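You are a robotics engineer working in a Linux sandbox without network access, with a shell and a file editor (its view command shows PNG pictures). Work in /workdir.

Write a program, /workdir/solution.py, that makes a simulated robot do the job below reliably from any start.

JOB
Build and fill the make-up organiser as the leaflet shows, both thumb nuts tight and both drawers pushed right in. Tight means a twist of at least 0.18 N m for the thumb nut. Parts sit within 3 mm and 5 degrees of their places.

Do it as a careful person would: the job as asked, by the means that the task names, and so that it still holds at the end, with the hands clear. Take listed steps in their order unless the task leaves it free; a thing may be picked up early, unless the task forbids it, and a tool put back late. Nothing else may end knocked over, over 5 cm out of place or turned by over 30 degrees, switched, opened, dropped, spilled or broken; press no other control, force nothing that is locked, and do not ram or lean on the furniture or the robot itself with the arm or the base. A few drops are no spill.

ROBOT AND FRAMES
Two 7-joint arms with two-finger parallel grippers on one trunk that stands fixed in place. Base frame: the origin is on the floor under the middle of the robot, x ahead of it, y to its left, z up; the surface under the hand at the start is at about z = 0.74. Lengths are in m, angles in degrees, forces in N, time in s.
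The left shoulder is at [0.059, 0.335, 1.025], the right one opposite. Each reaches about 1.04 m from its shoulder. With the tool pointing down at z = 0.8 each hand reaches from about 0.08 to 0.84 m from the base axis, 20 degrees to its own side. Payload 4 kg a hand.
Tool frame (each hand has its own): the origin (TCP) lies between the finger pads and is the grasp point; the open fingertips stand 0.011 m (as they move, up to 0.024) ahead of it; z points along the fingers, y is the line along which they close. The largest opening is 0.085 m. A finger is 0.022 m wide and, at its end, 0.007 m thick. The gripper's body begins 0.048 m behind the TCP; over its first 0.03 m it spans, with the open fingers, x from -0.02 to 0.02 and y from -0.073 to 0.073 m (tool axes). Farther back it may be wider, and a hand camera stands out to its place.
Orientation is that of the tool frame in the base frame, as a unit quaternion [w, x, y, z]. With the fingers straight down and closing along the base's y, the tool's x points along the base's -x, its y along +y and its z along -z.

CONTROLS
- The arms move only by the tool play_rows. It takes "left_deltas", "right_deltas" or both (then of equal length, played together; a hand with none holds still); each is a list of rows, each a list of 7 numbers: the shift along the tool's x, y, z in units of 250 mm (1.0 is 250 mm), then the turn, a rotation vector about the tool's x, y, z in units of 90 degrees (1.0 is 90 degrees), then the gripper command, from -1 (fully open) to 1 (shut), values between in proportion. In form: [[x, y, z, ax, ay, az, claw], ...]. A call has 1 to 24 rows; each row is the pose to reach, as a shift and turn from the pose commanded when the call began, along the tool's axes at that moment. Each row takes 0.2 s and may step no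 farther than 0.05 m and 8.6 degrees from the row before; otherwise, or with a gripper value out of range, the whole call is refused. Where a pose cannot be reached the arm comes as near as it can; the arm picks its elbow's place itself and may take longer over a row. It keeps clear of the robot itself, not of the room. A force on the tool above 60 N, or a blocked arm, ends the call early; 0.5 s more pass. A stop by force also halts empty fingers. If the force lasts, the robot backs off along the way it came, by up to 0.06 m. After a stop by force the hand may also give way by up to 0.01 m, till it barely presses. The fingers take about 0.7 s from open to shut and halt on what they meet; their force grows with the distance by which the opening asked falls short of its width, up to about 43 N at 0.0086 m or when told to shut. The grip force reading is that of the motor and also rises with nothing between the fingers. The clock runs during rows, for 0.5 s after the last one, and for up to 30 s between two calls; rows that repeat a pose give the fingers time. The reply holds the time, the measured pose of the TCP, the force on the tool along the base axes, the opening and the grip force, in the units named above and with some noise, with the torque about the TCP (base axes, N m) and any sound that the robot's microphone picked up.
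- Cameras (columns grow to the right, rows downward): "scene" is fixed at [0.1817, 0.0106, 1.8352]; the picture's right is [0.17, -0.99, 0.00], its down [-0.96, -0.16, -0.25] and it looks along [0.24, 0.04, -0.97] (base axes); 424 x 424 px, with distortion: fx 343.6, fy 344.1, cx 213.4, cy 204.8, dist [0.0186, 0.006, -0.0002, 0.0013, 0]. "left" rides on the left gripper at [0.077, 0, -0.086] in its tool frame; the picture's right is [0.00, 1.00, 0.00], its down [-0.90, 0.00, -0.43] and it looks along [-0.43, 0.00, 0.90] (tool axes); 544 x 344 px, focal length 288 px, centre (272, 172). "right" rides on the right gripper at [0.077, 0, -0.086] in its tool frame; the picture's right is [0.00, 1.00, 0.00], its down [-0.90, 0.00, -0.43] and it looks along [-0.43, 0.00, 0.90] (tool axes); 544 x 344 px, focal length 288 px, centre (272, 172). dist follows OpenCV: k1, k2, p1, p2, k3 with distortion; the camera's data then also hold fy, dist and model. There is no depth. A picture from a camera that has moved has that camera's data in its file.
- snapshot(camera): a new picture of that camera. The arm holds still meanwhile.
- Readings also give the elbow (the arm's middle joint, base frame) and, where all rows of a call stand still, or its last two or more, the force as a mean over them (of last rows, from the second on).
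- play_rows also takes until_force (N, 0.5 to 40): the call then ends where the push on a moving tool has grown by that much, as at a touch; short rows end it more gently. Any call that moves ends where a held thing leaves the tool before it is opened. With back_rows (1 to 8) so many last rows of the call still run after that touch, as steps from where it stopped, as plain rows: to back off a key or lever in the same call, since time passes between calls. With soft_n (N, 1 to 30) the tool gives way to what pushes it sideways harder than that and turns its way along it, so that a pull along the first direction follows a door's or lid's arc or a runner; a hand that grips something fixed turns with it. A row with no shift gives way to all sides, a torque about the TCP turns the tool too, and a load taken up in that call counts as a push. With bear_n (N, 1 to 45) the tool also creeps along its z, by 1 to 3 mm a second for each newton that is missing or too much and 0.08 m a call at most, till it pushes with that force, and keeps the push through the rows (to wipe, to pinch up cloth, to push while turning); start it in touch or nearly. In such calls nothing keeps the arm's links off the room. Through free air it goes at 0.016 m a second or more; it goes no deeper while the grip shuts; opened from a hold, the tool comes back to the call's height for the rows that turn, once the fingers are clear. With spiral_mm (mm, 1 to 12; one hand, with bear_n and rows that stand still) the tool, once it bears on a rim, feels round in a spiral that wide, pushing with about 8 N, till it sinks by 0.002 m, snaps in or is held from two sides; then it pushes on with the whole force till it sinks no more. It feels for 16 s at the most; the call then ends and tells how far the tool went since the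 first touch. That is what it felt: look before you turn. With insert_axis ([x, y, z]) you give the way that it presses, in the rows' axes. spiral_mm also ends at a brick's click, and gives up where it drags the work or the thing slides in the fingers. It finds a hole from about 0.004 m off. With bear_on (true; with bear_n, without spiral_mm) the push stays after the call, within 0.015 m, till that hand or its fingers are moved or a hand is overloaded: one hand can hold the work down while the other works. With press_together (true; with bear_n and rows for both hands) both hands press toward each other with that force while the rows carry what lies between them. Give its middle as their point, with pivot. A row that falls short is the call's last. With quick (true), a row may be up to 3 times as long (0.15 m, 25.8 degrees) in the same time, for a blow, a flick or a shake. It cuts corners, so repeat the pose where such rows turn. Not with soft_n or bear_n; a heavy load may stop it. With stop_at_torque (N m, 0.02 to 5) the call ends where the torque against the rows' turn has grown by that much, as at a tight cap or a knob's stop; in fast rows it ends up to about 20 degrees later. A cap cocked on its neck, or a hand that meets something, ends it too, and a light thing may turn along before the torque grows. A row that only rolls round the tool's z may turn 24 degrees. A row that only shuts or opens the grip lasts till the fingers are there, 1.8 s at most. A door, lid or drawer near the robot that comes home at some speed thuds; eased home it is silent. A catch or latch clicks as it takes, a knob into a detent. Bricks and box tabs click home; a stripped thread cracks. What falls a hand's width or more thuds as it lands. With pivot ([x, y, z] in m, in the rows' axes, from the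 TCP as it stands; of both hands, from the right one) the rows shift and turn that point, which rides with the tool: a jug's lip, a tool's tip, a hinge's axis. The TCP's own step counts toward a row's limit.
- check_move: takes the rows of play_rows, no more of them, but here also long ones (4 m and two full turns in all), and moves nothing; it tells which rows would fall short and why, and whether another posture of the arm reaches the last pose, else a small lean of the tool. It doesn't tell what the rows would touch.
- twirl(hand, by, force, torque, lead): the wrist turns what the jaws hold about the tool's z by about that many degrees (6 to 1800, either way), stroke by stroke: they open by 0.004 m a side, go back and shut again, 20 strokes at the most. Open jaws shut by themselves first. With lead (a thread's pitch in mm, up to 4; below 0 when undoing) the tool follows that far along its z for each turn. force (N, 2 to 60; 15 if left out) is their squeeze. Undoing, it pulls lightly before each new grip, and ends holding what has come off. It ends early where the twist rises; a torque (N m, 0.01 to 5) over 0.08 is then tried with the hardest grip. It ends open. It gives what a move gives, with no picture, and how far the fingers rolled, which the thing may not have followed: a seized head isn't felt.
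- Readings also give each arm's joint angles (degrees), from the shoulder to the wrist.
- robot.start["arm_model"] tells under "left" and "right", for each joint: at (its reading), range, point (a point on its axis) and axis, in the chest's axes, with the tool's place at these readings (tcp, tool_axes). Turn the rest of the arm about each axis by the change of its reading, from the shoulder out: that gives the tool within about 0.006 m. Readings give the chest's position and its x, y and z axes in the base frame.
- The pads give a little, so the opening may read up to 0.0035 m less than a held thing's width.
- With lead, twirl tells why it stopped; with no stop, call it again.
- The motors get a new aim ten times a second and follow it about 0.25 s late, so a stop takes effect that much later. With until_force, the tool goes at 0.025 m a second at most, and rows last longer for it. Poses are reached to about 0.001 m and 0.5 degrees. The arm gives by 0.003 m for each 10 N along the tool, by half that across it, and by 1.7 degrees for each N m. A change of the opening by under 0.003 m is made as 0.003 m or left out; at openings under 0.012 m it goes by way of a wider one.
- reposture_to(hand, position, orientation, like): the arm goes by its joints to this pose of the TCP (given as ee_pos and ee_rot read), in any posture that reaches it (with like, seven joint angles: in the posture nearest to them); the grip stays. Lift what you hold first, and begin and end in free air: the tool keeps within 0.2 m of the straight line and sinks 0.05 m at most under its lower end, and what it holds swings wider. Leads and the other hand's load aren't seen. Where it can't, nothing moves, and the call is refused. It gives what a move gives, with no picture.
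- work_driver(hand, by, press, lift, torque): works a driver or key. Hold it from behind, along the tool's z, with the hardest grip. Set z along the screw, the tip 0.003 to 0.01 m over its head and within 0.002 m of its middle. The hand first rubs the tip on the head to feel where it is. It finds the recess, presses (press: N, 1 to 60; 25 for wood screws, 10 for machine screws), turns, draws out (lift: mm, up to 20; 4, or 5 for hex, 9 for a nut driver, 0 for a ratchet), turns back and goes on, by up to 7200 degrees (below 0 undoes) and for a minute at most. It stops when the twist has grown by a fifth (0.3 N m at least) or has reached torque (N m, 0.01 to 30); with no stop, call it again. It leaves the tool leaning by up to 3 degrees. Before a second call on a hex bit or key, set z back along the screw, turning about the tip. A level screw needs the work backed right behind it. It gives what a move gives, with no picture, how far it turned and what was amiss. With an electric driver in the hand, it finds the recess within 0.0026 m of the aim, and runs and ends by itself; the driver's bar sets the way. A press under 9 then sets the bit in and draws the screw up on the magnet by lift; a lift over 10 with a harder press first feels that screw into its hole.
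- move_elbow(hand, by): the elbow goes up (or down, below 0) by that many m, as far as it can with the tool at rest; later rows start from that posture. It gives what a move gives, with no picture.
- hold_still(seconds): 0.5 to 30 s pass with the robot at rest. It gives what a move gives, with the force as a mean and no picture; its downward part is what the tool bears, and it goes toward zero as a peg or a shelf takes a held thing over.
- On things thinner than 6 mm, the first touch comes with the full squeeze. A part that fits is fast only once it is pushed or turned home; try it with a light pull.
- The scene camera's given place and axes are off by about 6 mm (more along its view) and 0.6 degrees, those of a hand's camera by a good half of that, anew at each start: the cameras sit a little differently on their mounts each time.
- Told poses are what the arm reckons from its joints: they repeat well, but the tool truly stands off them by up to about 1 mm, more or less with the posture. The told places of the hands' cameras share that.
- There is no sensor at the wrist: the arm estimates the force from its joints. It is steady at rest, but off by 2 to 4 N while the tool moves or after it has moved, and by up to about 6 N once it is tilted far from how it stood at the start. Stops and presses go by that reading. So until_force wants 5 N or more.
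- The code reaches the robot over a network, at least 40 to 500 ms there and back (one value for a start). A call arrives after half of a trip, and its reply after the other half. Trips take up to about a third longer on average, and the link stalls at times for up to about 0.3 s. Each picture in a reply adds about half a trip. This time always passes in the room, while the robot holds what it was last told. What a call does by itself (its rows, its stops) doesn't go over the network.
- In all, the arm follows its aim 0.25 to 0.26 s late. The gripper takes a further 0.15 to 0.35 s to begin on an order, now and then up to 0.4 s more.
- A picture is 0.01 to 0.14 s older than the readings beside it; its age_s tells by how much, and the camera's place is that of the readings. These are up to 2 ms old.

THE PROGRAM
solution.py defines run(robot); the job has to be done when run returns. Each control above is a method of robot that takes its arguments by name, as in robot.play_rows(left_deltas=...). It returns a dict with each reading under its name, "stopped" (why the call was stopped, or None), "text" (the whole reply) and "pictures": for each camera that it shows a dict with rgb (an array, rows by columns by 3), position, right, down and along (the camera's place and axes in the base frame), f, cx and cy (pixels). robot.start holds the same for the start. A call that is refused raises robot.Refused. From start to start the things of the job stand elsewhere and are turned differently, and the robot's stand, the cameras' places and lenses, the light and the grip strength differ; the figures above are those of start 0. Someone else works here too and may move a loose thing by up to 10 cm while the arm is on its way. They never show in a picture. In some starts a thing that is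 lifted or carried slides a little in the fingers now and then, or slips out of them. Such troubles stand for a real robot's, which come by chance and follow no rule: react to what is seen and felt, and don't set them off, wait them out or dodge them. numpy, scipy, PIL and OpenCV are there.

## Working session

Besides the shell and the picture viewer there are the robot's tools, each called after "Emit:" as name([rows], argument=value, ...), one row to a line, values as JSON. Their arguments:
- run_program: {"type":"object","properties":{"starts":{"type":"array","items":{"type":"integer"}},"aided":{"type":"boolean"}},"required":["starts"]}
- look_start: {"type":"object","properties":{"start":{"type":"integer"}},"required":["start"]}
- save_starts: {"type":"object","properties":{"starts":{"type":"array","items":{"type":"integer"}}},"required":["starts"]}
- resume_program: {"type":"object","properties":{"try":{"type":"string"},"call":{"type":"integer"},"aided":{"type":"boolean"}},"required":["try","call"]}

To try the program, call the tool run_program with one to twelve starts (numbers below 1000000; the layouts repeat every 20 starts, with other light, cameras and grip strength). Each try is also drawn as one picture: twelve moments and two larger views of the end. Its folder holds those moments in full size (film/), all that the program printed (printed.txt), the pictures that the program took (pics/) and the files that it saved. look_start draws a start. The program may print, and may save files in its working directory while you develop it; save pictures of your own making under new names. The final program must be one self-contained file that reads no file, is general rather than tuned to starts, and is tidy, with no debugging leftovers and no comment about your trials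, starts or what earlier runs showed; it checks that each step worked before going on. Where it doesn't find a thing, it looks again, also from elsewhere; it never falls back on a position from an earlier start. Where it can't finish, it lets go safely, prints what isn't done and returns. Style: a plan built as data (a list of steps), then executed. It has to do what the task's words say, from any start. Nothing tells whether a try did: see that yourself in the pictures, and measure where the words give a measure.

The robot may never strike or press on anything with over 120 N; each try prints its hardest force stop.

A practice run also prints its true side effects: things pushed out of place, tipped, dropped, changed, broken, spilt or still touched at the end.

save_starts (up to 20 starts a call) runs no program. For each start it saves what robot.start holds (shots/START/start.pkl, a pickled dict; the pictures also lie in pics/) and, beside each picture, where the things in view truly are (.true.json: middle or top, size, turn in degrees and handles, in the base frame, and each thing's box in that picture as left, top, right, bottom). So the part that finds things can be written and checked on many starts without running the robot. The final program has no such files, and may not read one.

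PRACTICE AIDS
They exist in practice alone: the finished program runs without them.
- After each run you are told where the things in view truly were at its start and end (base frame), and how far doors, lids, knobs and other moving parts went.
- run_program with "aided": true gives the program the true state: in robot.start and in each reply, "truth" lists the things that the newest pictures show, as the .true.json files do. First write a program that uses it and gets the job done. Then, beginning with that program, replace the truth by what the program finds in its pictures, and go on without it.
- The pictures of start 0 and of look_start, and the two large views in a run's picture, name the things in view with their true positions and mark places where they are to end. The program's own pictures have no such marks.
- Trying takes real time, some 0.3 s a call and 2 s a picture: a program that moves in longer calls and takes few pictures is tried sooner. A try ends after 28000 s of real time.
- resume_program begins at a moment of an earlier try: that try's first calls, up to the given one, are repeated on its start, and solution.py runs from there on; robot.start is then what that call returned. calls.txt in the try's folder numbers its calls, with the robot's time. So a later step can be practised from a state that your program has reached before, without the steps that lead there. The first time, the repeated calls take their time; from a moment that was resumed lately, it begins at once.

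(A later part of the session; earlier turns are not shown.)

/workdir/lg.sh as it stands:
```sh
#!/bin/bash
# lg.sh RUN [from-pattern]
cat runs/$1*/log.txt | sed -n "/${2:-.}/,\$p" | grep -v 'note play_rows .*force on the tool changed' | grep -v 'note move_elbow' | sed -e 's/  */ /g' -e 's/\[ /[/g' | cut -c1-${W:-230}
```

Emit:
resume_program(try="017_start0", call=404)

```text
start 0: the program ran to its end; ended at 2744 s after 638 calls; force stops 0; side effects: tidy lipstick red is still touched; picture: runs/018_start0/film.png
truly, at the start (base frame, m): organiser base middle [0.516, 0.152, 0.777], turned -72.0 degrees; stepped wall panel middle [0.53, 0.519, 0.789], turned -92.0 degrees; stepped wall panel middle [0.528, 0.477, 0.789], turned -92.0 degrees; stepped wall panel middle [0.526, 0.435, 0.789], turned -92.0 degrees; stepped wall panel middle [0.525, 0.393, 0.789], turned -92.0 degrees; slotted divider middle [0.401, -0.083, 0.785], turned 174.0 degrees; mirror panel middle [0.397, -0.127, 0.837], turned 174.0 degrees; deck board middle [0.322, 0.13, 0.753], turned -89.0 degrees; small drawer middle [0.305, 0.366, 0.759], turned -179.0 degrees; brush cup middle [0.581, -0.343, 0.789], turned 154.0 degrees; small drawer middle [0.341, 0.492, 0.759], turned -13.0 degrees; brush cup middle [0.682, -0.169, 0.789], turned 88.0 degrees; lipstick middle [0.442, -0.344, 0.781], turned -57.0 degrees; lipstick middle [0.415, -0.219, 0.781], turned -77.0 degrees; lipstick middle [0.485, -0.287, 0.781], turned -112.0 degrees; thumb nut middle [0.292, -0.223, 0.746], turned -7.0 degrees
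truly, at the end (base frame, m): organiser base middle [0.515, 0.152, 0.777], turned -72.0 degrees; stepped wall panel middle [0.555, 0.03, 0.79], turned -72.0 degrees; stepped wall panel middle [0.529, 0.112, 0.79], turned -72.0 degrees; stepped wall panel middle [0.503, 0.194, 0.79], turned -72.0 degrees; stepped wall panel middle [0.477, 0.276, 0.79], turned -72.0 degrees; slotted divider middle [0.523, 0.155, 0.793], turned 108.0 degrees; mirror panel middle [0.565, 0.168, 0.845], turned -72.0 degrees; deck board middle [0.486, 0.142, 0.799], turned -72.0 degrees; small drawer middle [0.512, 0.061, 0.775], turned -72.0 degrees; brush cup middle [0.518, 0.244, 0.805], turned -73.0 degrees; small drawer middle [0.459, 0.224, 0.775], turned -72.0 degrees; brush cup middle [0.57, 0.08, 0.805], turned 108.0 degrees; lipstick middle [0.474, 0.17, 0.848], turned -162.0 degrees; lipstick middle [0.415, -0.219, 0.781], turned -77.0 degrees; lipstick middle [0.485, -0.287, 0.781], turned -112.0 degrees; thumb nut middle [0.44, 0.288, 0.808], turned 34.0 degrees
Trouble("the red lipstick doesn't go in")
```

```bash
cd /workdir && ls && wc -l src/*.py && W=200 ./lg.sh 018 | head -150
```

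```text
__pycache__
dev_kin.py
devlib.py
dry.py
dump.py
exp_lib.py
exp_main.py
lg.sh
mk.py
mont.py
mv.py
pics
rect.py
runs
shots
solution.py
src
start0
summ.py
t1.py
t10.py
t11.py
t12.py
t13.py
t14.py
t15.py
t16.py
t17.py
t18.py
t19.py
t2.py
t20.py
t21.py
t3.py
t4.py
t5.py
t6.py
t7.py
t8.py
t9.py
tmp
vw.py
x1.py
x2.py
x3.py
x4.py
x5.py
x6.py
    92 src/a_geom.py
    62 src/b_arm.py
   268 src/c_shapes.py
   237 src/d_fit.py
   160 src/e_rig.py
   229 src/f_find.py
   101 src/g_grips.py
   294 src/h_plan.py
   361 src/j_job.py
   339 src/k_fitting.py
    31 src/z_main.py
  2174 total
404| == checkpoint drawer 1 clock 1108.3 real 274
409| refit drawer 0.32 [0.01 -0.29 0.01 -0. -0. 1.25]
409| doubt drawer green
409| !! trouble the drawer isn't where it was
409| == checkpoint trouble clock 1120.7 real 278
421| refind drawer 0.68 0.91 [336.15 553.79 740.5 -0. -0.01 -11.64] moved [-19.59 53.9 1.26 0.01 0. 1.69]
425| refit drawer 0.61 [-0.61 0.31 -0.06 0.01 0. -0.24]
429| refit drawer 0.71 [0.33 -0.01 -0.42 0.07 -0.01 0.46]
430| grasp left drawer err [0.15 0.29 0.17 0.05 0.09 -0.72] gap 0.0145 15 [4.21 -42. 35.72 -119.27 -119.27 15.7 ]
433| slide? 0.78 0.82 [-0.04 0.29 0.86 1.28 0.19 0.09]
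433| measure drawer 1 0.78 held [-0.04 -0.04 1.72 -0.65 0.52 -0.77] 0.0145
433| == checkpoint held drawer 1 clock 1165.6 real 295
438| measure drawer 2 0.76 held [0.16 -0.73 -0.03 -1.95 0.29 -0.72] 0.0145
438| base 0.9 [-0.59 -0.34 0.05 -0.04 -0.04 0.05]
439| advance [0. -70. 25.] [0.35 -69.79 24.89 -0.08 -0.06 -0.09] [0.0, -0.2, 1.0]
442| measure drawer 2 0.72 held [0.18 -0.75 -0.11 -1.98 0.3 -0.68] 0.0145
442| base 0.9 [0.13 -0.17 -0. -0.03 -0.04 -0.04]
443| advance [0. -70. 0.6] [-0.09 -69.47 1.33 0.29 -0.22 -0.03] [0.7, 0.9, 3.5]
446| measure drawer 2 0.69 held [-0.23 -0.84 0.3 -2.79 1.81 -0.7 ] 0.0145
446| base 0.91 [-0.11 0.08 -0.08 -0.01 -0.04 0.02]
447| advance [0. -60. 0.6] [-0.19 -59.97 1.22 0.18 -0.15 -0.07] [0.0, -0.9, 1.1]
450| measure drawer 2 0.62 held [0.84 -0.91 0.55 -1.18 2.44 -0.18] 0.0145
450| base 0.9 [-1. -0.22 -0.22 -0.03 -0.05 0.04]
451| advance [0. -28. 0.6] [-0.1 -28.27 1.54 0.01 0.33 -0.14] [-1.1, -1.1, 4.2]
454| measure drawer 2 0.85 held [0.28 -0.81 0.71 -0.75 1.16 0.53] 0.0145
454| base 0.86 [-0.04 -0.19 -0.45 -0.03 -0.07 0. ]
456| == checkpoint drawer started clock 1202.2 real 321
458| push left [-0. -54.8 37.02 127.28 127.28 -0. ] [0.25 -29.31 0.53 -1.43 0.71 -0.6 ]
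459| pushed False [0.01 0.85 -0.06 -0.13 -0.29 0.19] [-0.1, -0.5, 0.2]
464| base 0.73 [1.34 0.19 0.58 0.02 0. -0.01]
464| inspect drawer 1 0.92 [0.42 -0.08 -0.02 0.01 0.32 -0.1 ]
464| == checkpoint drawer 2 clock 1214.5 real 329
468| refit drawer 1.0 [0.31 2. 0.09 -0. 0. 0.25]
472| refit drawer 0.85 [0.12 -0.25 0.09 -0. -0. 0.29]
473| grasp left drawer err [-0.01 -0.96 -0.33 0.05 0.05 -0.2 ] gap 0.0149 15 [0. -52.64 34.96 -110.4 110.4 29.58]
476| measure drawer 1 1.0 held [1.08 -0. -0.12 -0.17 -0.94 0.28] 0.0149
476| == checkpoint held drawer 2 clock 1234.7 real 336
485| measure drawer 2 0.98 held [0.35 0.1 0.22 -0.1 -0.13 0.06] 0.0149
485| base 0.87 [0.25 1.99 -0.17 -0.05 -0.02 -0.12]
486| advance [0. -70. 25.] [0.44 -70.57 24.94 -0.16 -0.02 -0.19] [-0.7, -0.3, 0.1]
489| measure drawer 2 0.93 held [0.62 0.07 -0.49 -0.03 0.29 0.23] 0.0149
489| base 0.87 [-0.18 0.14 -0.29 -0.05 0.01 0.04]
490| advance [0. -70. 0.6] [0.28 -68.93 0.59 0.28 -0.16 -0.3 ] [-0.9, -0.7, -0.6]
493| measure drawer 2 0.95 held [1.06 0.04 -0.25 0.12 -0.54 0.17] 0.0149
493| base 0.89 [0.09 -0.42 0.2 -0.02 -0.01 0.03]
494| advance [0. -60. 0.6] [0.67 -59.37 0.83 0.19 -0.28 0.09] [-1.3, -0.6, -1.1]
497| measure drawer 2 1.0 held [1.12 0.05 -0.22 0.08 -0.63 0.11] 0.0149
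497| base 0.88 [0.11 -0.02 0.2 -0.03 0.03 -0.06]
498| advance [0. -28. 0.6] [0.46 -27.41 0.77 0.42 -0.29 0.1 ] [-1.1, 0.7, 0.6]
501| measure drawer 2 1.0 held [0.37 0.06 -0.26 -0.04 0.47 0.06] 0.0149
501| base 0.85 [-0.23 0.57 -0.18 -0.03 -0.02 0.05]
503| == checkpoint drawer started clock 1286.2 real 365
506| push left [-0. -54.8 37.02 127.28 127.28 -0. ] [0.5 -28.21 0.37 -0.65 -0.2 0.15]
507| pushed False [-0.6 -1.39 -0.83 -0.14 0.2 -0.21] [-3.6, -1.7, 0.2]
512| base 0.81 [-0.14 -1.65 -0.67 -0.05 -0.03 -0.26]
512| inspect drawer 2 1.0 [-0.84 0.55 3.77 0.49 -0.41 -0.16]
519| base 0.81 [-0.16 1.13 0.6 -0.03 0.01 0.17]
519| inspect drawer 2 0.82 [-0.26 0.28 1.03 -0.2 -0.1 0. ]
519| == checkpoint cup 1 clock 1319.0 real 379
525| refit cup 0.91 [0.76 0.96 -0.06 0.06 0.01 0.08]
529| refit cup 0.76 [0.09 -0.28 -0.18 0.05 0.02 -0.19]
530| grasp right cup err [-0.2 -0.53 0.25 -0.01 0.3 0.28] gap 0.0026 3 [-37.7 -5.86 108.11 -116.4 -116.4 -20.53]
533| measure cup 1 0.86 held [-0.51 0.14 0.51 0.28 0.53 0.14] 0.0026
533| == checkpoint held cup 1 clock 1346.2 real 389
541| measure cup 2 0.89 held [-0.48 0.03 0.09 0.83 0.67 0.31] 0.0026
541| base 0.9 [0.8 0.36 0.45 -0.04 -0.05 0.18]
542| advance [0. 0. 81.] [0.38 -0.45 81.25 0.02 -0.21 -0.17] [-1.3, -0.6, 2.0]
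545| measure cup 2 0.9 held [-0.34 0.19 -0.3 1.34 0.66 0.5 ] 0.0026
545| base 0.9 [0.17 -0.15 -0.17 -0.04 -0.03 0.01]
546| advance [0. 0. -1.] stopped [0.01 0.31 74.13 0.29 -0.4 -0.07] [-0.1, -0.2, 2.5]
547| note play_rows right stopped in row 3 (right hand): it sank and bears again, or is held from two sides; the commanded pose is now the measured one ['the right tool went since the first touch: [-0
547| spiral [3.27 0.62 71.35 0.46 -3.18 0.86] [0.0, -0.4, 3.9]
551| measure cup 2 0.88 held [-0.78 -0.21 0.34 0.27 0.57 -0.23] 0.0026
551| base 0.9 [0.07 0.23 0.01 -0.08 0. -0.09]
552| advance [0. 0. -1.] stopped [0.61 0.56 74.7 0.23 -0.43 0.08] [0.2, -0.9, 3.2]
553| spiral [3.58 -0.21 67.72 0.33 -2.45 2.79] [-0.4, -0.5, 9.2]
557| slide? 0.7 0.83 [1.67 0.16 -2.95 -0.15 -0.14 -0.07]
557| measure cup 2 0.83 held [0.63 0.02 -2.59 -0.47 0.79 0.77] 0.0036
557| base 0.89 [-0.38 -0.28 -0.11 0.05 0.01 0.12]
558| advance [0. 0. -1.] stopped [0.53 0.7 73.13 0.29 -0.25 0.4 ] [-0.4, -1.5, 6.6]
559| spiral [0.69 -0.29 70.67 0.6 -1.14 -0.81] [0.2, 0.9, 10.0]
563| measure cup 2 0.79 held [0.55 0.13 -2.67 -0.94 0.96 0.66] 0.004
563| base 0.91 [0.69 0.13 0.04 0.03 0.04 0.04]
564| advance [0. 0. -1.] stopped [-1.01 -0.4 73.82 0.14 -0.25 -0.34] [-1.2, -1.7, 7.1]
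565| spiral [-1.89 -1.04 71.35 0.09 -0.48 2.45] [0.2, -1.3, 8.1]
569| measure cup 2 0.86 held [0.52 0.29 -3.2 -0.54 1.5 1.19] 0.004
569| base 0.86 [-0.56 -0.43 -0.32 -0.12 0.03 -0.04]
570| advance [0. 0. -1.] stopped [-0.74 -0.28 74.77 0.08 -0.18 1.36] [-0.8, -1.9, 6.3]
571| spiral [-3.52 -0.54 71.42 -0.12 -0.13 1.96] [-1.6, -3.1, 8.8]
575| measure cup 2 0.85 held [0.36 0.23 -3.25 -0.86 1.9 1.27] 0.004
575| base 0.88 [-0.09 -0.01 0.52 -0.14 -0.04 -0.09]
576| advance [0. 0. -1.] stopped [-0.49 1.25 74.67 0.35 -0.34 -0.38] [-2.0, -2.5, 5.0]
577| spiral [-2.55 0.22 69.93 0.42 -1.87 1.03] [0.0, -1.7, 9.4]
579| !! trouble the cup 1 doesn't go in
579| == checkpoint trouble clock 1498.1 real 514
579| == checkpoint held cup 1 clock 1498.1 real 514
580| short right [-0.4 0.14 4.7 0.72 -0.51 0.45] [57.7, 59.6, -0.1, 29.4, 10.0, 76.9, -40.0]
585| slide? 0.67 0.83 [-0.82 -0.07 1.42 0.03 0.11 -0.06]
585| measure cup 2 0.83 held [-0.78 -0.06 -1.52 0.45 2.15 0.3 ] 0.0026
585| base 0.88 [-0.51 0.25 0.3 -0.2 -0.02 -0.01]
586| advance [0. 0. 81.] [-0.61 0.51 81.99 0.2 -0.14 0.27] [0.9, -1.3, 1.8]
589| measure cup 2 0.86 held [-0.74 0.12 -1.83 0.85 2.06 0.34] 0.0026
589| base 0.88 [-0. -0.38 0.1 -0.09 -0.03 -0.02]
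591| advance [0. 0. -1.] stopped [-0.46 0.1 1.5 0.2 0.37 -0.08] [-0.1, -1.3, 2.1]
596| base 0.86 [0.18 -0.14 0.42 -0.02 -0.01 -0. ]
596| inspect cup 1 0.92 [-1.07 0.85 -0.27 1.35 1.11 -0.34]
596| == checkpoint cup 2 clock 1523.6 real 528
600| refit cup 0.75 [-0.54 -0.41 0.02 -0. -0.02 -0.34]
604| refit cup 0.81 [0.22 0.12 0.07 0. -0.06 0.52]
605| grasp right cup err [-0.47 0.16 -0.01 -0.07 0.17 -0.61] gap 0.0363 36 [0. 0. 106.96 0. 180. 0. ]
608| measure cup 1 0.86 held [-0.46 -0.05 0.58 -0.03 0.25 -0.37] 0.0363
608| == checkpoint held cup 2 clock 1544.8 real 534
613| measure cup 2 0.87 held [-0.37 -0.01 0.52 0.19 0.47 -0.28] 0.0363
613| base 0.82 [-0. -0.93 0.82 -0.22 0.03 0.12]
614| advance [0. 0. 81.] [0.01 0.25 80.76 -0.04 0.26 0.06] [-0.7, -0.5, 0.1]
617| measure cup 2 0.89 held [-0.4 -0.02 0.57 0.18 0.48 -0.25] 0.0363
617| base 0.84 [-0.37 -0.07 0.2 -0.11 0.03 0.05]
619| advance [0. 0. -1.] stopped [0.33 -0.72 0.61 0.16 0.15 -0.03] [-0.7, -1.5, -0.5]
624| base 0.85 [0.18 -0.17 -0.93 0.08 0.06 -0.02]
624| inspect cup 2 0.96 [-1.6 -0.32 -0.02 0.32 1.39 -0.26]
624| == checkpoint red lipstick clock 1573.4 real 552
628| refit lipstick 1.0 [0.17 0.55 -0. -0.01 -0.01 1.05]
632| refit lipstick 0.84 [-0.35 -0.6 0. 0. -0.01 2.36]
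633| grasp right lipstick err [0.55 -0.06 -0.29 0.03 -0.01 -2.25] gap 0.0188 18 [0. 0. 88.2 127.28 -127.28 0. ]
636| measure lipstick 1 0.94 held [0.33 0.05 -0.85 0.13 -0.5 -0.08] 0.0185
640| measure lipstick 1 0.96 held [0.29 -0.15 -0.37 0.01 -0.52 -0.08] 0.0185
649| refit lipstick 1.0 [-0.3 -0.35 0.02 -0.01 -0. -0.18]
653| refit lipstick 0.95 [0.22 -0.41 0.04 -0.02 0. 0.34]
654| grasp left lipstick err [-1.08 -0.43 -0.71 0. -0.02 -0.48] gap 0.0185 18 [0. 0. 88.2 127.28 127.28 0. ]
657| measure lipstick 1 0.94 held [-0.6 -0.15 -1.08 0.34 -0.6 -0.04] 0.0185
660| measure lipstick 1 0.94 held [-0.59 -0.19 -1.09 0.32 -0.61 -0.02] 0.0185
667| refit lipstick 0.95 [0.68 0.37 0.05 0. 0. 0.47]
671| refit lipstick 0.92 [-0.14 -0.49 0.03 -0.01 -0. 0.31]
672| grasp left lipstick err [-0.6 0.21 -0.09 -0.08 0.07 -0.12] gap 0.0185 18 [0. 0. 88.2 127.28 127.28 0. ]
675| measure lipstick 1 0.94 held [-0.3 -0.12 -0.3 -0.17 -0.24 0.02] 0.0185
675| == checkpoint held red lipstick clock 1658.2 real 580
681| measure lipstick 2 0.9 held [-0.49 0.01 -0.67 0.16 0.26 0.06] 0.0185
681| base 0.83 [0.15 -0.94 -1.24 0.12 -0.01 0.17]
682| advance [0. 0. 67.] [0.08 -0.24 67.28 -0.05 0.29 -0.17] [1.7, -0.6, -0.6]
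685| measure lipstick 2 0.88 held [-0.63 -0.2 -0.5 -0.24 0.3 -0.13] 0.0185
685| base 0.83 [0.13 0. -0.39 0.09 -0.03 -0.01]
686| advance [0. 0. 20.] [0.53 0.61 19.56 0.18 -0.12 0.03] [0.3, -0.2, 0.0]
689| measure lipstick 2 0.92 held [-0.5 -0.22 -0.43 0.19 3.04 -0.15] 0.0185
689| base 0.79 [0.82 0.42 -0.71 0.11 0.02 -0.03]
690| advance [0. 0. -1.] stopped [-2.54 0. 17.13 -0.23 0.29 0.06] [-1.2, 1.2, 0.4]
691| spiral [-0.73 0.01 16.51 0.2 -2.35 2.37] [-1.3, 3.7, 8.6]
695| measure lipstick 2 0.92 held [-0.7 -0.41 -0.34 0.25 1.17 -0.18] 0.0185
695| base 0.65 [-0.05 0.26 0.04 0. -0.04 0.18]
696| advance [0. 0. -1.] stopped [-0.43 -1.32 17.26 -0.24 -0.23 -0.4 ] [-0.8, 0.3, 1.2]
697| note play_rows left stopped in row 3 (left hand): it sank and bears again, or is held from two sides; the commanded pose is now the measured one ['the left tool went since the first touch: [0.000
```

```bash
cd /workdir && cat src/a_geom.py src/b_arm.py src/c_shapes.py
```

```text
from functools import lru_cache
from itertools import product
from typing import NamedTuple

import cv2
import numpy as np
from scipy.spatial.transform import Rotation

MM = 0.001
HANDS = ("left", "right")
TABLE = 0.74
UP = np.array([0.0, 0.0, 1.0])


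# ---------------------------------------------------------------- geometry

def rot(axis, degrees):
    return Rotation.from_euler(axis, degrees, degrees=True).as_matrix()


def frame(position=(0, 0, 0), rotation=None):
    pose = np.eye(4)
    pose[:3, 3] = position
    if rotation is not None:
        pose[:3, :3] = rotation
    return pose


def shift(x=0.0, y=0.0, z=0.0):
    return frame((x, y, z))


def at(x, y, z):
    """A shift given in mm."""
    return shift(x * MM, y * MM, z * MM)


def turn(axis, degrees):
    return frame(rotation=rot(axis, degrees))


def flat(x, y, z, yaw):
    return frame((x, y, z), rot("z", yaw))


def inv(pose):
    return np.linalg.inv(pose)


def apply(pose, points):
    return np.asarray(points) @ pose[:3, :3].T + pose[:3, 3]


def from_vector(vector):
    return frame(vector[:3], cv2.Rodrigues(np.array(vector[3:], float))[0])


def to_vector(pose):
    return np.r_[pose[:3, 3], Rotation.from_matrix(pose[:3, :3]).as_rotvec()]


def yaw_of(pose):
    return np.degrees(np.arctan2(pose[1, 0], pose[0, 0]))


def wrap(degrees, period=360.0):
    return (degrees + period / 2) % period - period / 2


def apart(a, b):
    """Distance (m) and angle (degrees) between two poses."""
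    step = to_vector(inv(a) @ b)
    return np.linalg.norm(step[:3]), np.degrees(np.linalg.norm(step[3:]))


def unit(vector):
    return vector / (np.linalg.norm(vector, axis=-1, keepdims=True) + 1e-12)


def moved(poses, vectors):
    """Poses shifted along the base's axes."""
    poses = np.array(poses)
    poses[..., :3, 3] += vectors
    return poses


def between(start, end, pace=0.04):
    """Poses along the straight way to `end`, no farther apart than `pace` m and 7.5 degrees."""
    distance, angle = apart(start, end)
    count = max(1, int(np.ceil(max(distance / pace, angle / 7.5))))
    step = to_vector(inv(start) @ end)
    return np.array([start @ from_vector(step * row / count) for row in range(1, count + 1)])


# ---------------------------------------------------------------- the arms

CAMERA_MOUNT = frame((0.077, 0.0, -0.086), rot("y", -25.5) @ rot("z", 90))
OPENING = 0.085


def euler(axes, *angles):
    return Rotation.from_euler(axes, np.stack(angles, -1), degrees=True).as_matrix()


class Kinematics:
    """An arm as shoulder, elbow and wrist, with the elbow up: enough to tell what it reaches, and how.

    Its joints are pan, lift, elbow, roll, bend and spin, in degrees. Poses and joints come in stacks.
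    """

    LOW = np.array([-110, -40, 20, -110, 12, -163])
    HIGH = np.array([110, 110, 138, 110, 112, 163])

    def __init__(self, start, hand):
        model = start["arm_model"][hand]
        points = np.array(model["point"])
        self.sign = 1 if hand == "left" else -1
        self.shoulder = np.array(start["chest position"]) + [points[0, 0], points[0, 1], points[1, 2]]
        self.upper = np.linalg.norm(points[3] - points[1])
        self.fore = np.linalg.norm(points[5] - points[3])
        self.hand = np.linalg.norm(np.array(model["tcp"]) - points[5])

    def solve(self, poses):
        x, y, z = (poses[:, :3, 3] - self.hand * poses[:, :3, 2] - self.shoulder).T
        cosine = (x * x + y * y + z * z - self.upper ** 2 - self.fore ** 2) / (2 * self.upper * self.fore)
        elbow = np.arccos(np.clip(cosine, -1, 1))
        lift = np.arctan2(np.hypot(x, y), z) - np.arctan2(np.sin(elbow), self.upper / self.fore + np.cos(elbow))
        pan, lift, elbow = np.degrees([np.arctan2(y, x), lift, elbow])
        wrist = euler("ZY", pan, lift + elbow).transpose(0, 2, 1) @ poses[:, :3, :3] * (-1, -1, 1)
        roll, bend, spin = np.degrees([np.arctan2(wrist[:, 1, 2], wrist[:, 0, 2]), np.arccos(np.clip(wrist[:, 2, 2], -1, 1)),
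                                       np.arctan2(wrist[:, 2, 1], -wrist[:, 2, 0])])
        return np.stack([pan, lift, elbow, roll, bend, spin], 1)

    def room(self, joints):
        """How many degrees are left to the nearest joint's stop."""
        return np.minimum(joints - self.LOW, self.HIGH - joints).min(1)

    def bones(self, joints):
        """The places of the elbow and the wrist."""
        pan, lift, elbow = joints.T[:3]
        middle = self.shoulder + self.upper * euler("ZY", pan, lift)[:, :, 2]
        return middle, middle + self.fore * euler("ZY", pan, lift + elbow)[:, :, 2]

    def forward(self, joints):
        pan, lift, elbow, roll, bend, spin = joints.T
        poses = np.tile(np.eye(4), (len(joints), 1, 1))
        poses[:, :3, :3] = euler("ZY", pan, lift + elbow) @ euler("ZYZ", roll, bend, spin + 180)
        poses[:, :3, 3] = self.bones(joints)[1] + self.hand * poses[:, :3, 2]
        return poses

    def as_read(self, joints):
        """One set of joints as the arm's seven readings."""
        pan, lift, elbow, roll, bend, spin = joints
        return [float(angle) for angle in (-self.sign * pan, lift, 0, elbow, self.sign * roll, bend, self.sign * spin)]


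# ---------------------------------------------------------------- the parts (sizes in mm)

class Shape:
    """A part as boxes that it fills, and as points on the edges that show in pictures."""

    def __init__(self, boxes, lines=(), rings=(), rods=()):
        self.boxes = np.array(boxes, float).reshape(-1, 3, 2) * MM
        self.low, self.high = self.boxes[:, :, 0].min(0), self.boxes[:, :, 1].max(0)
        self.bounds = np.stack([self.low, self.high], 1)[None]
        self.corners = np.array(list(product(*self.bounds[0])))
        self.middle, self.radius = (self.low + self.high) / 2, np.linalg.norm(self.high - self.low) / 2
        self.rods = list(rods)
        self.lines = list(lines)
        points, tangents, groups = [np.zeros((0, 3))], [np.zeros((0, 3))], [np.zeros(0, int)]
        for start, end in self.lines:
            start, end = np.array(start, float), np.array(end, float)
            length = np.linalg.norm(end - start)
            count = int(np.clip(length / 2, 2, 12 + length / 8))
            along = np.linspace(1.4, length - 1.4, count) / length
            points.append(start + along[:, None] * (end - start))
            tangents.append(np.tile((end - start) / length, (count, 1)))
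            groups.append(np.full(count, len(groups)))
        for centre, axis, radius in rings:
            first, second = np.eye(3)[(axis + 1) % 3], np.eye(3)[(axis + 2) % 3]
            count = 4 * int(np.clip(radius, 3, 20))
            angle = (np.arange(count)[:, None] + 0.5) * 2 * np.pi / count
            points.append(centre + radius * (np.cos(angle) * first + np.sin(angle) * second))
            tangents.append(np.cos(angle) * second - np.sin(angle) * first)
            groups.append(100 + 8 * len(groups) + np.arange(count) * 4 // count)
        self.points = np.vstack(points) * MM
        self.tangents = np.vstack(tangents)
        self.groups = np.concatenate(groups)

    def edges(self, eye):
        """Edge points, their directions and the edge that each is on, with the rods' outlines from `eye`."""
        points, tangents, groups = [self.points], [self.tangents], [self.groups]
        for index, (start, end, radius) in enumerate(self.rods):
            start, end = np.array(start) * MM, np.array(end) * MM
            axis = unit(end - start)
            toward = (eye - start) - (eye - start) @ axis * axis
            lean = radius * MM / max(np.linalg.norm(toward), 1e-6)
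            if lean > 0.4:
                continue
            spine = start + np.linspace(0.12, 0.88, 8)[:, None] * (end - start)
            for side in (-1, 1):
                out = lean * unit(toward) + side * np.sqrt(1 - lean ** 2) * np.cross(axis, unit(toward))
                points.append(spine + radius * MM * out)
                tangents.append(np.tile(axis, (8, 1)))
                groups.append(np.full(8, 2000 + 4 * index + side))
        return np.vstack(points), np.vstack(tangents), np.concatenate(groups)

    def surface(self, pitch=0.006):
        """Points all over the part's boxes."""
        clouds = []
        for box in self.boxes:
            axes = [np.linspace(low, high, max(2, int(np.ceil((high - low) / pitch)) + 1)) for low, high in box]
            cloud = np.stack(np.meshgrid(*axes), -1).reshape(-1, 3)
            clouds.append(cloud[((cloud == box[:, 0]) | (cloud == box[:, 1])).any(1)])
        return np.vstack(clouds)


def span(middle, width):
    return middle - width / 2, middle + width / 2


def loop(corners):
    return list(zip(corners, corners[1:] + corners[:1]))


def level_loop(x, y, width, depth, z, inset=0.0):
    """The four sides of a level rectangle, less `inset` at each rounded corner."""
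    (x0, x1), (y0, y1) = span(x, width), span(y, depth)
    return ([((x0 + inset, side, z), (x1 - inset, side, z)) for side in (y0, y1)]
            + [((side, y0 + inset, z), (side, y1 - inset, z)) for side in (x0, x1)])


def sheet(outline, axis, thickness):
    """The edges of a sheet that stands across `axis`, cut to an outline of (along, z) corners."""
    def place(corner, across):
        return (across, *corner) if axis == 0 else (corner[0], across, corner[1])
    faces = [[place(corner, side * thickness / 2) for corner in outline] for side in (-1, 1)]
    return loop(faces[0]) + loop(faces[1]) + list(zip(*faces))


def round_boxes(centre, axis, radius, extent):
    """Three boxes that fill most of a cylinder."""
    boxes = []
    for angle in np.radians((20, 45, 70)):
        box = [extent] * 3
        box[(axis + 1) % 3] = span(centre[(axis + 1) % 3], 2 * radius * np.cos(angle))
        box[(axis + 2) % 3] = span(centre[(axis + 2) % 3], 2 * radius * np.sin(angle))
        boxes.append(box)
    return boxes


SHEET = 5.0
WALL_X = (-129.0, -43.0, 43.0, 129.0)
TAB_Y = (-35.0, 30.0)
TAB_DEPTH = 7.0
DECK_Y = -31.0
DECK_Z = 40.0
DIVIDER_Y, MIRROR_Y = 8.0, 52.0
WALL_TOP = 75.0
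STUD_X, STUD_TOP = 152.0, 57.0
WELL_X = (-27.0, 0.0, 27.0)
BASE_TOP = 16.0
SLOT = (5.5, 20.5)
WELL = 19.4
DRAWER = (79.0, 58.0, 38.0)
KNOB_Z, KNOB_LENGTH = 20.0, 15.0
CUP = (78.0, 36.0, 98.0)
LIPSTICK = (18.0, 18.0, 82.0)
NUT_RADIUS, NUT_HEIGHT = 13.0, 13.0


def base_shape():
    lines = level_loop(0, 0, 340, 140, 0)
    for x in WALL_X:
        for y in TAB_Y:
            lines += level_loop(x, y, *SLOT, 0)
    for x in WELL_X:
        lines += level_loop(x, DECK_Y, WELL, WELL, 0)
    boxes, rods = [[(-170, 170), (-70, 70), (-8, 0)]], []
    for x in (-STUD_X, STUD_X):
        boxes += round_boxes((x, DECK_Y, 0), 2, 8, (0, DECK_Z)) + [[span(x, 4), span(DECK_Y, 4), (DECK_Z, STUD_TOP)]]
        rods += [((x, DECK_Y, 4), (x, DECK_Y, DECK_Z), 7.8), ((x, DECK_Y, 46), (x, DECK_Y, STUD_TOP - 1), 2.9)]
    return Shape(boxes, lines, rods=rods)


def wall_shape():
    front, step, rear, low, top, notch = -60, -2, 62, DECK_Z, WALL_TOP, WALL_TOP / 2
    outline = [(front, 0)]
    for y in TAB_Y:
        outline += [(y - 10, 0), (y - 10, -TAB_DEPTH), (y + 10, -TAB_DEPTH), (y + 10, 0)]
    outline += [(rear, 0), (rear, top)]
    for y in (MIRROR_Y, DIVIDER_Y):
        outline += [(y + 2.85, top), (y + 2.85, notch), (y - 2.85, notch), (y - 2.85, top)]
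    outline += [(step, top), (step, low), (DECK_Y + 10, low), (DECK_Y + 10, low + 4.6),
                (DECK_Y - 10, low + 4.6), (DECK_Y - 10, low), (front, low)]
    pieces = [((front, rear), (0, notch)), ((front, step), (notch, low)), (span(DECK_Y, 20), (low, low + 4.6)),
              ((step, DIVIDER_Y - 3), (notch, top)), ((DIVIDER_Y + 3, MIRROR_Y - 3), (notch, top)),
              ((MIRROR_Y + 3, rear), (notch, top))] + [(span(y, 20), (-TAB_DEPTH, 0)) for y in TAB_Y]
    return Shape([[span(0, SHEET), y, z] for y, z in pieces], sheet(outline, 0, SHEET))


def panel_shape(disc):
    top, notch = WALL_TOP, WALL_TOP / 2
    outline, cuts = [(-142, top), (-142, 0)], [-142]
    for x in WALL_X:
        outline += [(x - 3, 0), (x - 3, notch), (x + 3, notch), (x + 3, 0)]
        cuts += [x - 3, x + 3]
    outline += [(142, 0), (142, top)]
    cuts += [142]
    across = span(0, SHEET)
    boxes = [[(-142, 142), across, (notch, top)]] + [[x, across, (0, notch)] for x in zip(cuts[::2], cuts[1::2])]
    rings = []
    if disc:
        boxes += round_boxes((0, 0, 123), 1, 55, across)
        rings = [((0, y, 123), 1, 55.0) for y in across]
    return Shape(boxes, sheet(outline, 1, SHEET), rings)


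def deck_shape():
    lines = level_loop(0, 0, 336, 57, SHEET)
    for x in WALL_X:
        lines += level_loop(x, 0, *SLOT, SHEET)
    for x in WELL_X:
        lines += level_loop(x, 0, WELL, WELL, SHEET)
    for x in (-STUD_X, STUD_X):
        lines += level_loop(x, 0, 6.6, 6.6, SHEET)
    return Shape([[(-168, 168), (-28.5, 28.5), (0, SHEET)]], lines)


def tub_shape(size, side, knob):
    width, depth, height = size
    rim = height - 0.6
    lines = level_loop(0, 0, width, depth, rim, 4) + level_loop(0, 0, width - 2 * side, depth - 2 * side, rim, 3)
    lines += level_loop(0, 0, width, depth, 0.6, 4)
    boxes = [[span(0, width), span(0, depth), (0, side)]]
    for sign in (-1, 1):
        boxes += [[span(sign * (width - side) / 2, side), span(0, depth), (0, height)],
                  [span(0, width), span(sign * (depth - side) / 2, side), (0, height)]]
    rods = []
    if knob:
        ends = (-depth / 2 - KNOB_LENGTH, -depth / 2)
        boxes += round_boxes((0, 0, KNOB_Z), 1, 7, ends)
        rods = [((0, ends[0], KNOB_Z), (0, ends[1], KNOB_Z), 7.3)]
    return Shape(boxes, lines, rods=rods)


def lipstick_shape():
    width, _, height = LIPSTICK
    half = width / 2
    lines = level_loop(0, 0, width, width, height, 1) + level_loop(0, 0, width, width, 0, 1)
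    lines += [((x, y, 0), (x, y, height)) for x in (0.3 - half, half - 0.3) for y in (0.3 - half, half - 0.3)]
    return Shape([[span(0, width - 0.6), span(0, width - 0.6), (0, height)]], lines)


def nut_shape():
    rings = [((0, 0, NUT_HEIGHT), 2, NUT_RADIUS), ((0, 0, NUT_HEIGHT), 2, 3.2), ((0, 0, 4), 2, NUT_RADIUS)]
    return Shape(round_boxes((0, 0, 0), 2, NUT_RADIUS, (0, NUT_HEIGHT)), rings=rings)


def rack_shape(axis, size, slots):
    """A plate with a pair of rails for each sheet that stands across `axis`."""
    boxes = [[span(0, size[0]), span(0, size[1]), (0, 8)]]
    for place in slots:
        for side in (-1, 1):
            boxes.append([span(0, size[0]), span(0, size[1]), (8, 25)])
            boxes[-1][axis] = span(place + side * 6, 5)
    return Shape(boxes)


def leaflet_shape():
    """The board, with the prop behind it in steps."""
    boxes = [[(-211, 211), (y, y + 43), (0.53 * y, 325 - 1.34 * y)] for y in (0, 43, 86, 129)]
    corners = [(-210, 0, 320), (-210, 0, 0), (210, 0, 0), (210, 0, 320)]
    return Shape(boxes, list(zip(corners, corners[1:])))


def fingertip(gap):
    """How far (m) the fingertips stand ahead of the TCP at this opening."""
    return 0.0243 - 0.05715 + np.sqrt(0.05715 ** 2 - (gap / 2 - 0.0057) ** 2)


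@lru_cache(None)
def gripper_shape(millimetres):
    half, tip = millimetres / 2, fingertip(millimetres * MM) / MM
    boxes = [[(-20, 20), (-40, 40), (-80, -48)], [(-40, 40), (-45, 45), (-310, -78)],
             [(40, 92), (-48, 48), (-125, -92)]]
    for side in (-1, 1):
        for x, y, z in (((-11, 11), (half, half + 7.5), (tip - 38, tip)),
                        ((-8, 8), (half + 7, half + 14), (tip - 38, tip - 7)),
                        ((-14, 14), (half + 1, half + 25), (tip - 60, tip - 37)),
                        ((-20, 20), (max(half - 16, 3), half + 16), (-75, tip - 40)),
                        ((-14, 14), (half + 20, half / 2 + 53), (-80, tip - 47))):
            boxes.append([x, sorted((side * y[0], side * y[1])), z])
    return Shape(boxes)


RACKED_WALLS, RACKED_PANELS = (-63.0, -21.0, 21.0, 63.0), (22.0, -22.0)
SHAPES = {"base": base_shape(), "wall": wall_shape(), "mirror": panel_shape(True), "divider": panel_shape(False),
          "deck": deck_shape(), "nut": nut_shape(), "drawer": tub_shape(DRAWER, 2.5, True),
          "cup": tub_shape(CUP, 2.5, False), "lipstick": lipstick_shape(), "leaflet": leaflet_shape(),
          "wall rack": rack_shape(0, (168, 112), RACKED_WALLS), "panel rack": rack_shape(1, (202, 82), RACKED_PANELS),
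          "deck rest": Shape([[(-120, 120), (-16, 16), (0, 11)]]), "unknown": Shape([[(150, 1100), (-900, 900), (0, 300)]])}
COLOUR_OF = {"base": "pine", "wall": "white", "mirror": "pink", "divider": "pink", "deck": "cherry", "nut": "gold",
             "drawer": "green", "cup": "purple", "leaflet": "white", "wall rack": "oak", "panel rack": "oak"}


class Thing:
    """A part and its pose: in the robot's base frame, or in the frame of the hand or thing that holds it."""

    def __init__(self, kind, pose, colour=None, holder=None):
        self.kind, self.pose, self.holder = kind, pose, holder
        self.colour = colour or COLOUR_OF.get(kind)
        self.shape = SHAPES[kind]

    def placed(self, tools=None):
        if self.holder is None:
            return self.pose
        return (tools[self.holder] if self.holder in HANDS else self.holder.placed(tools)) @ self.pose

    def pivot(self):
        """The frame, in the holder's axes, in which the pose may be off: at the TCP, else at the thing."""
        return np.eye(4) if self.holder in HANDS else shift(*self.pose[:3, 3])
```

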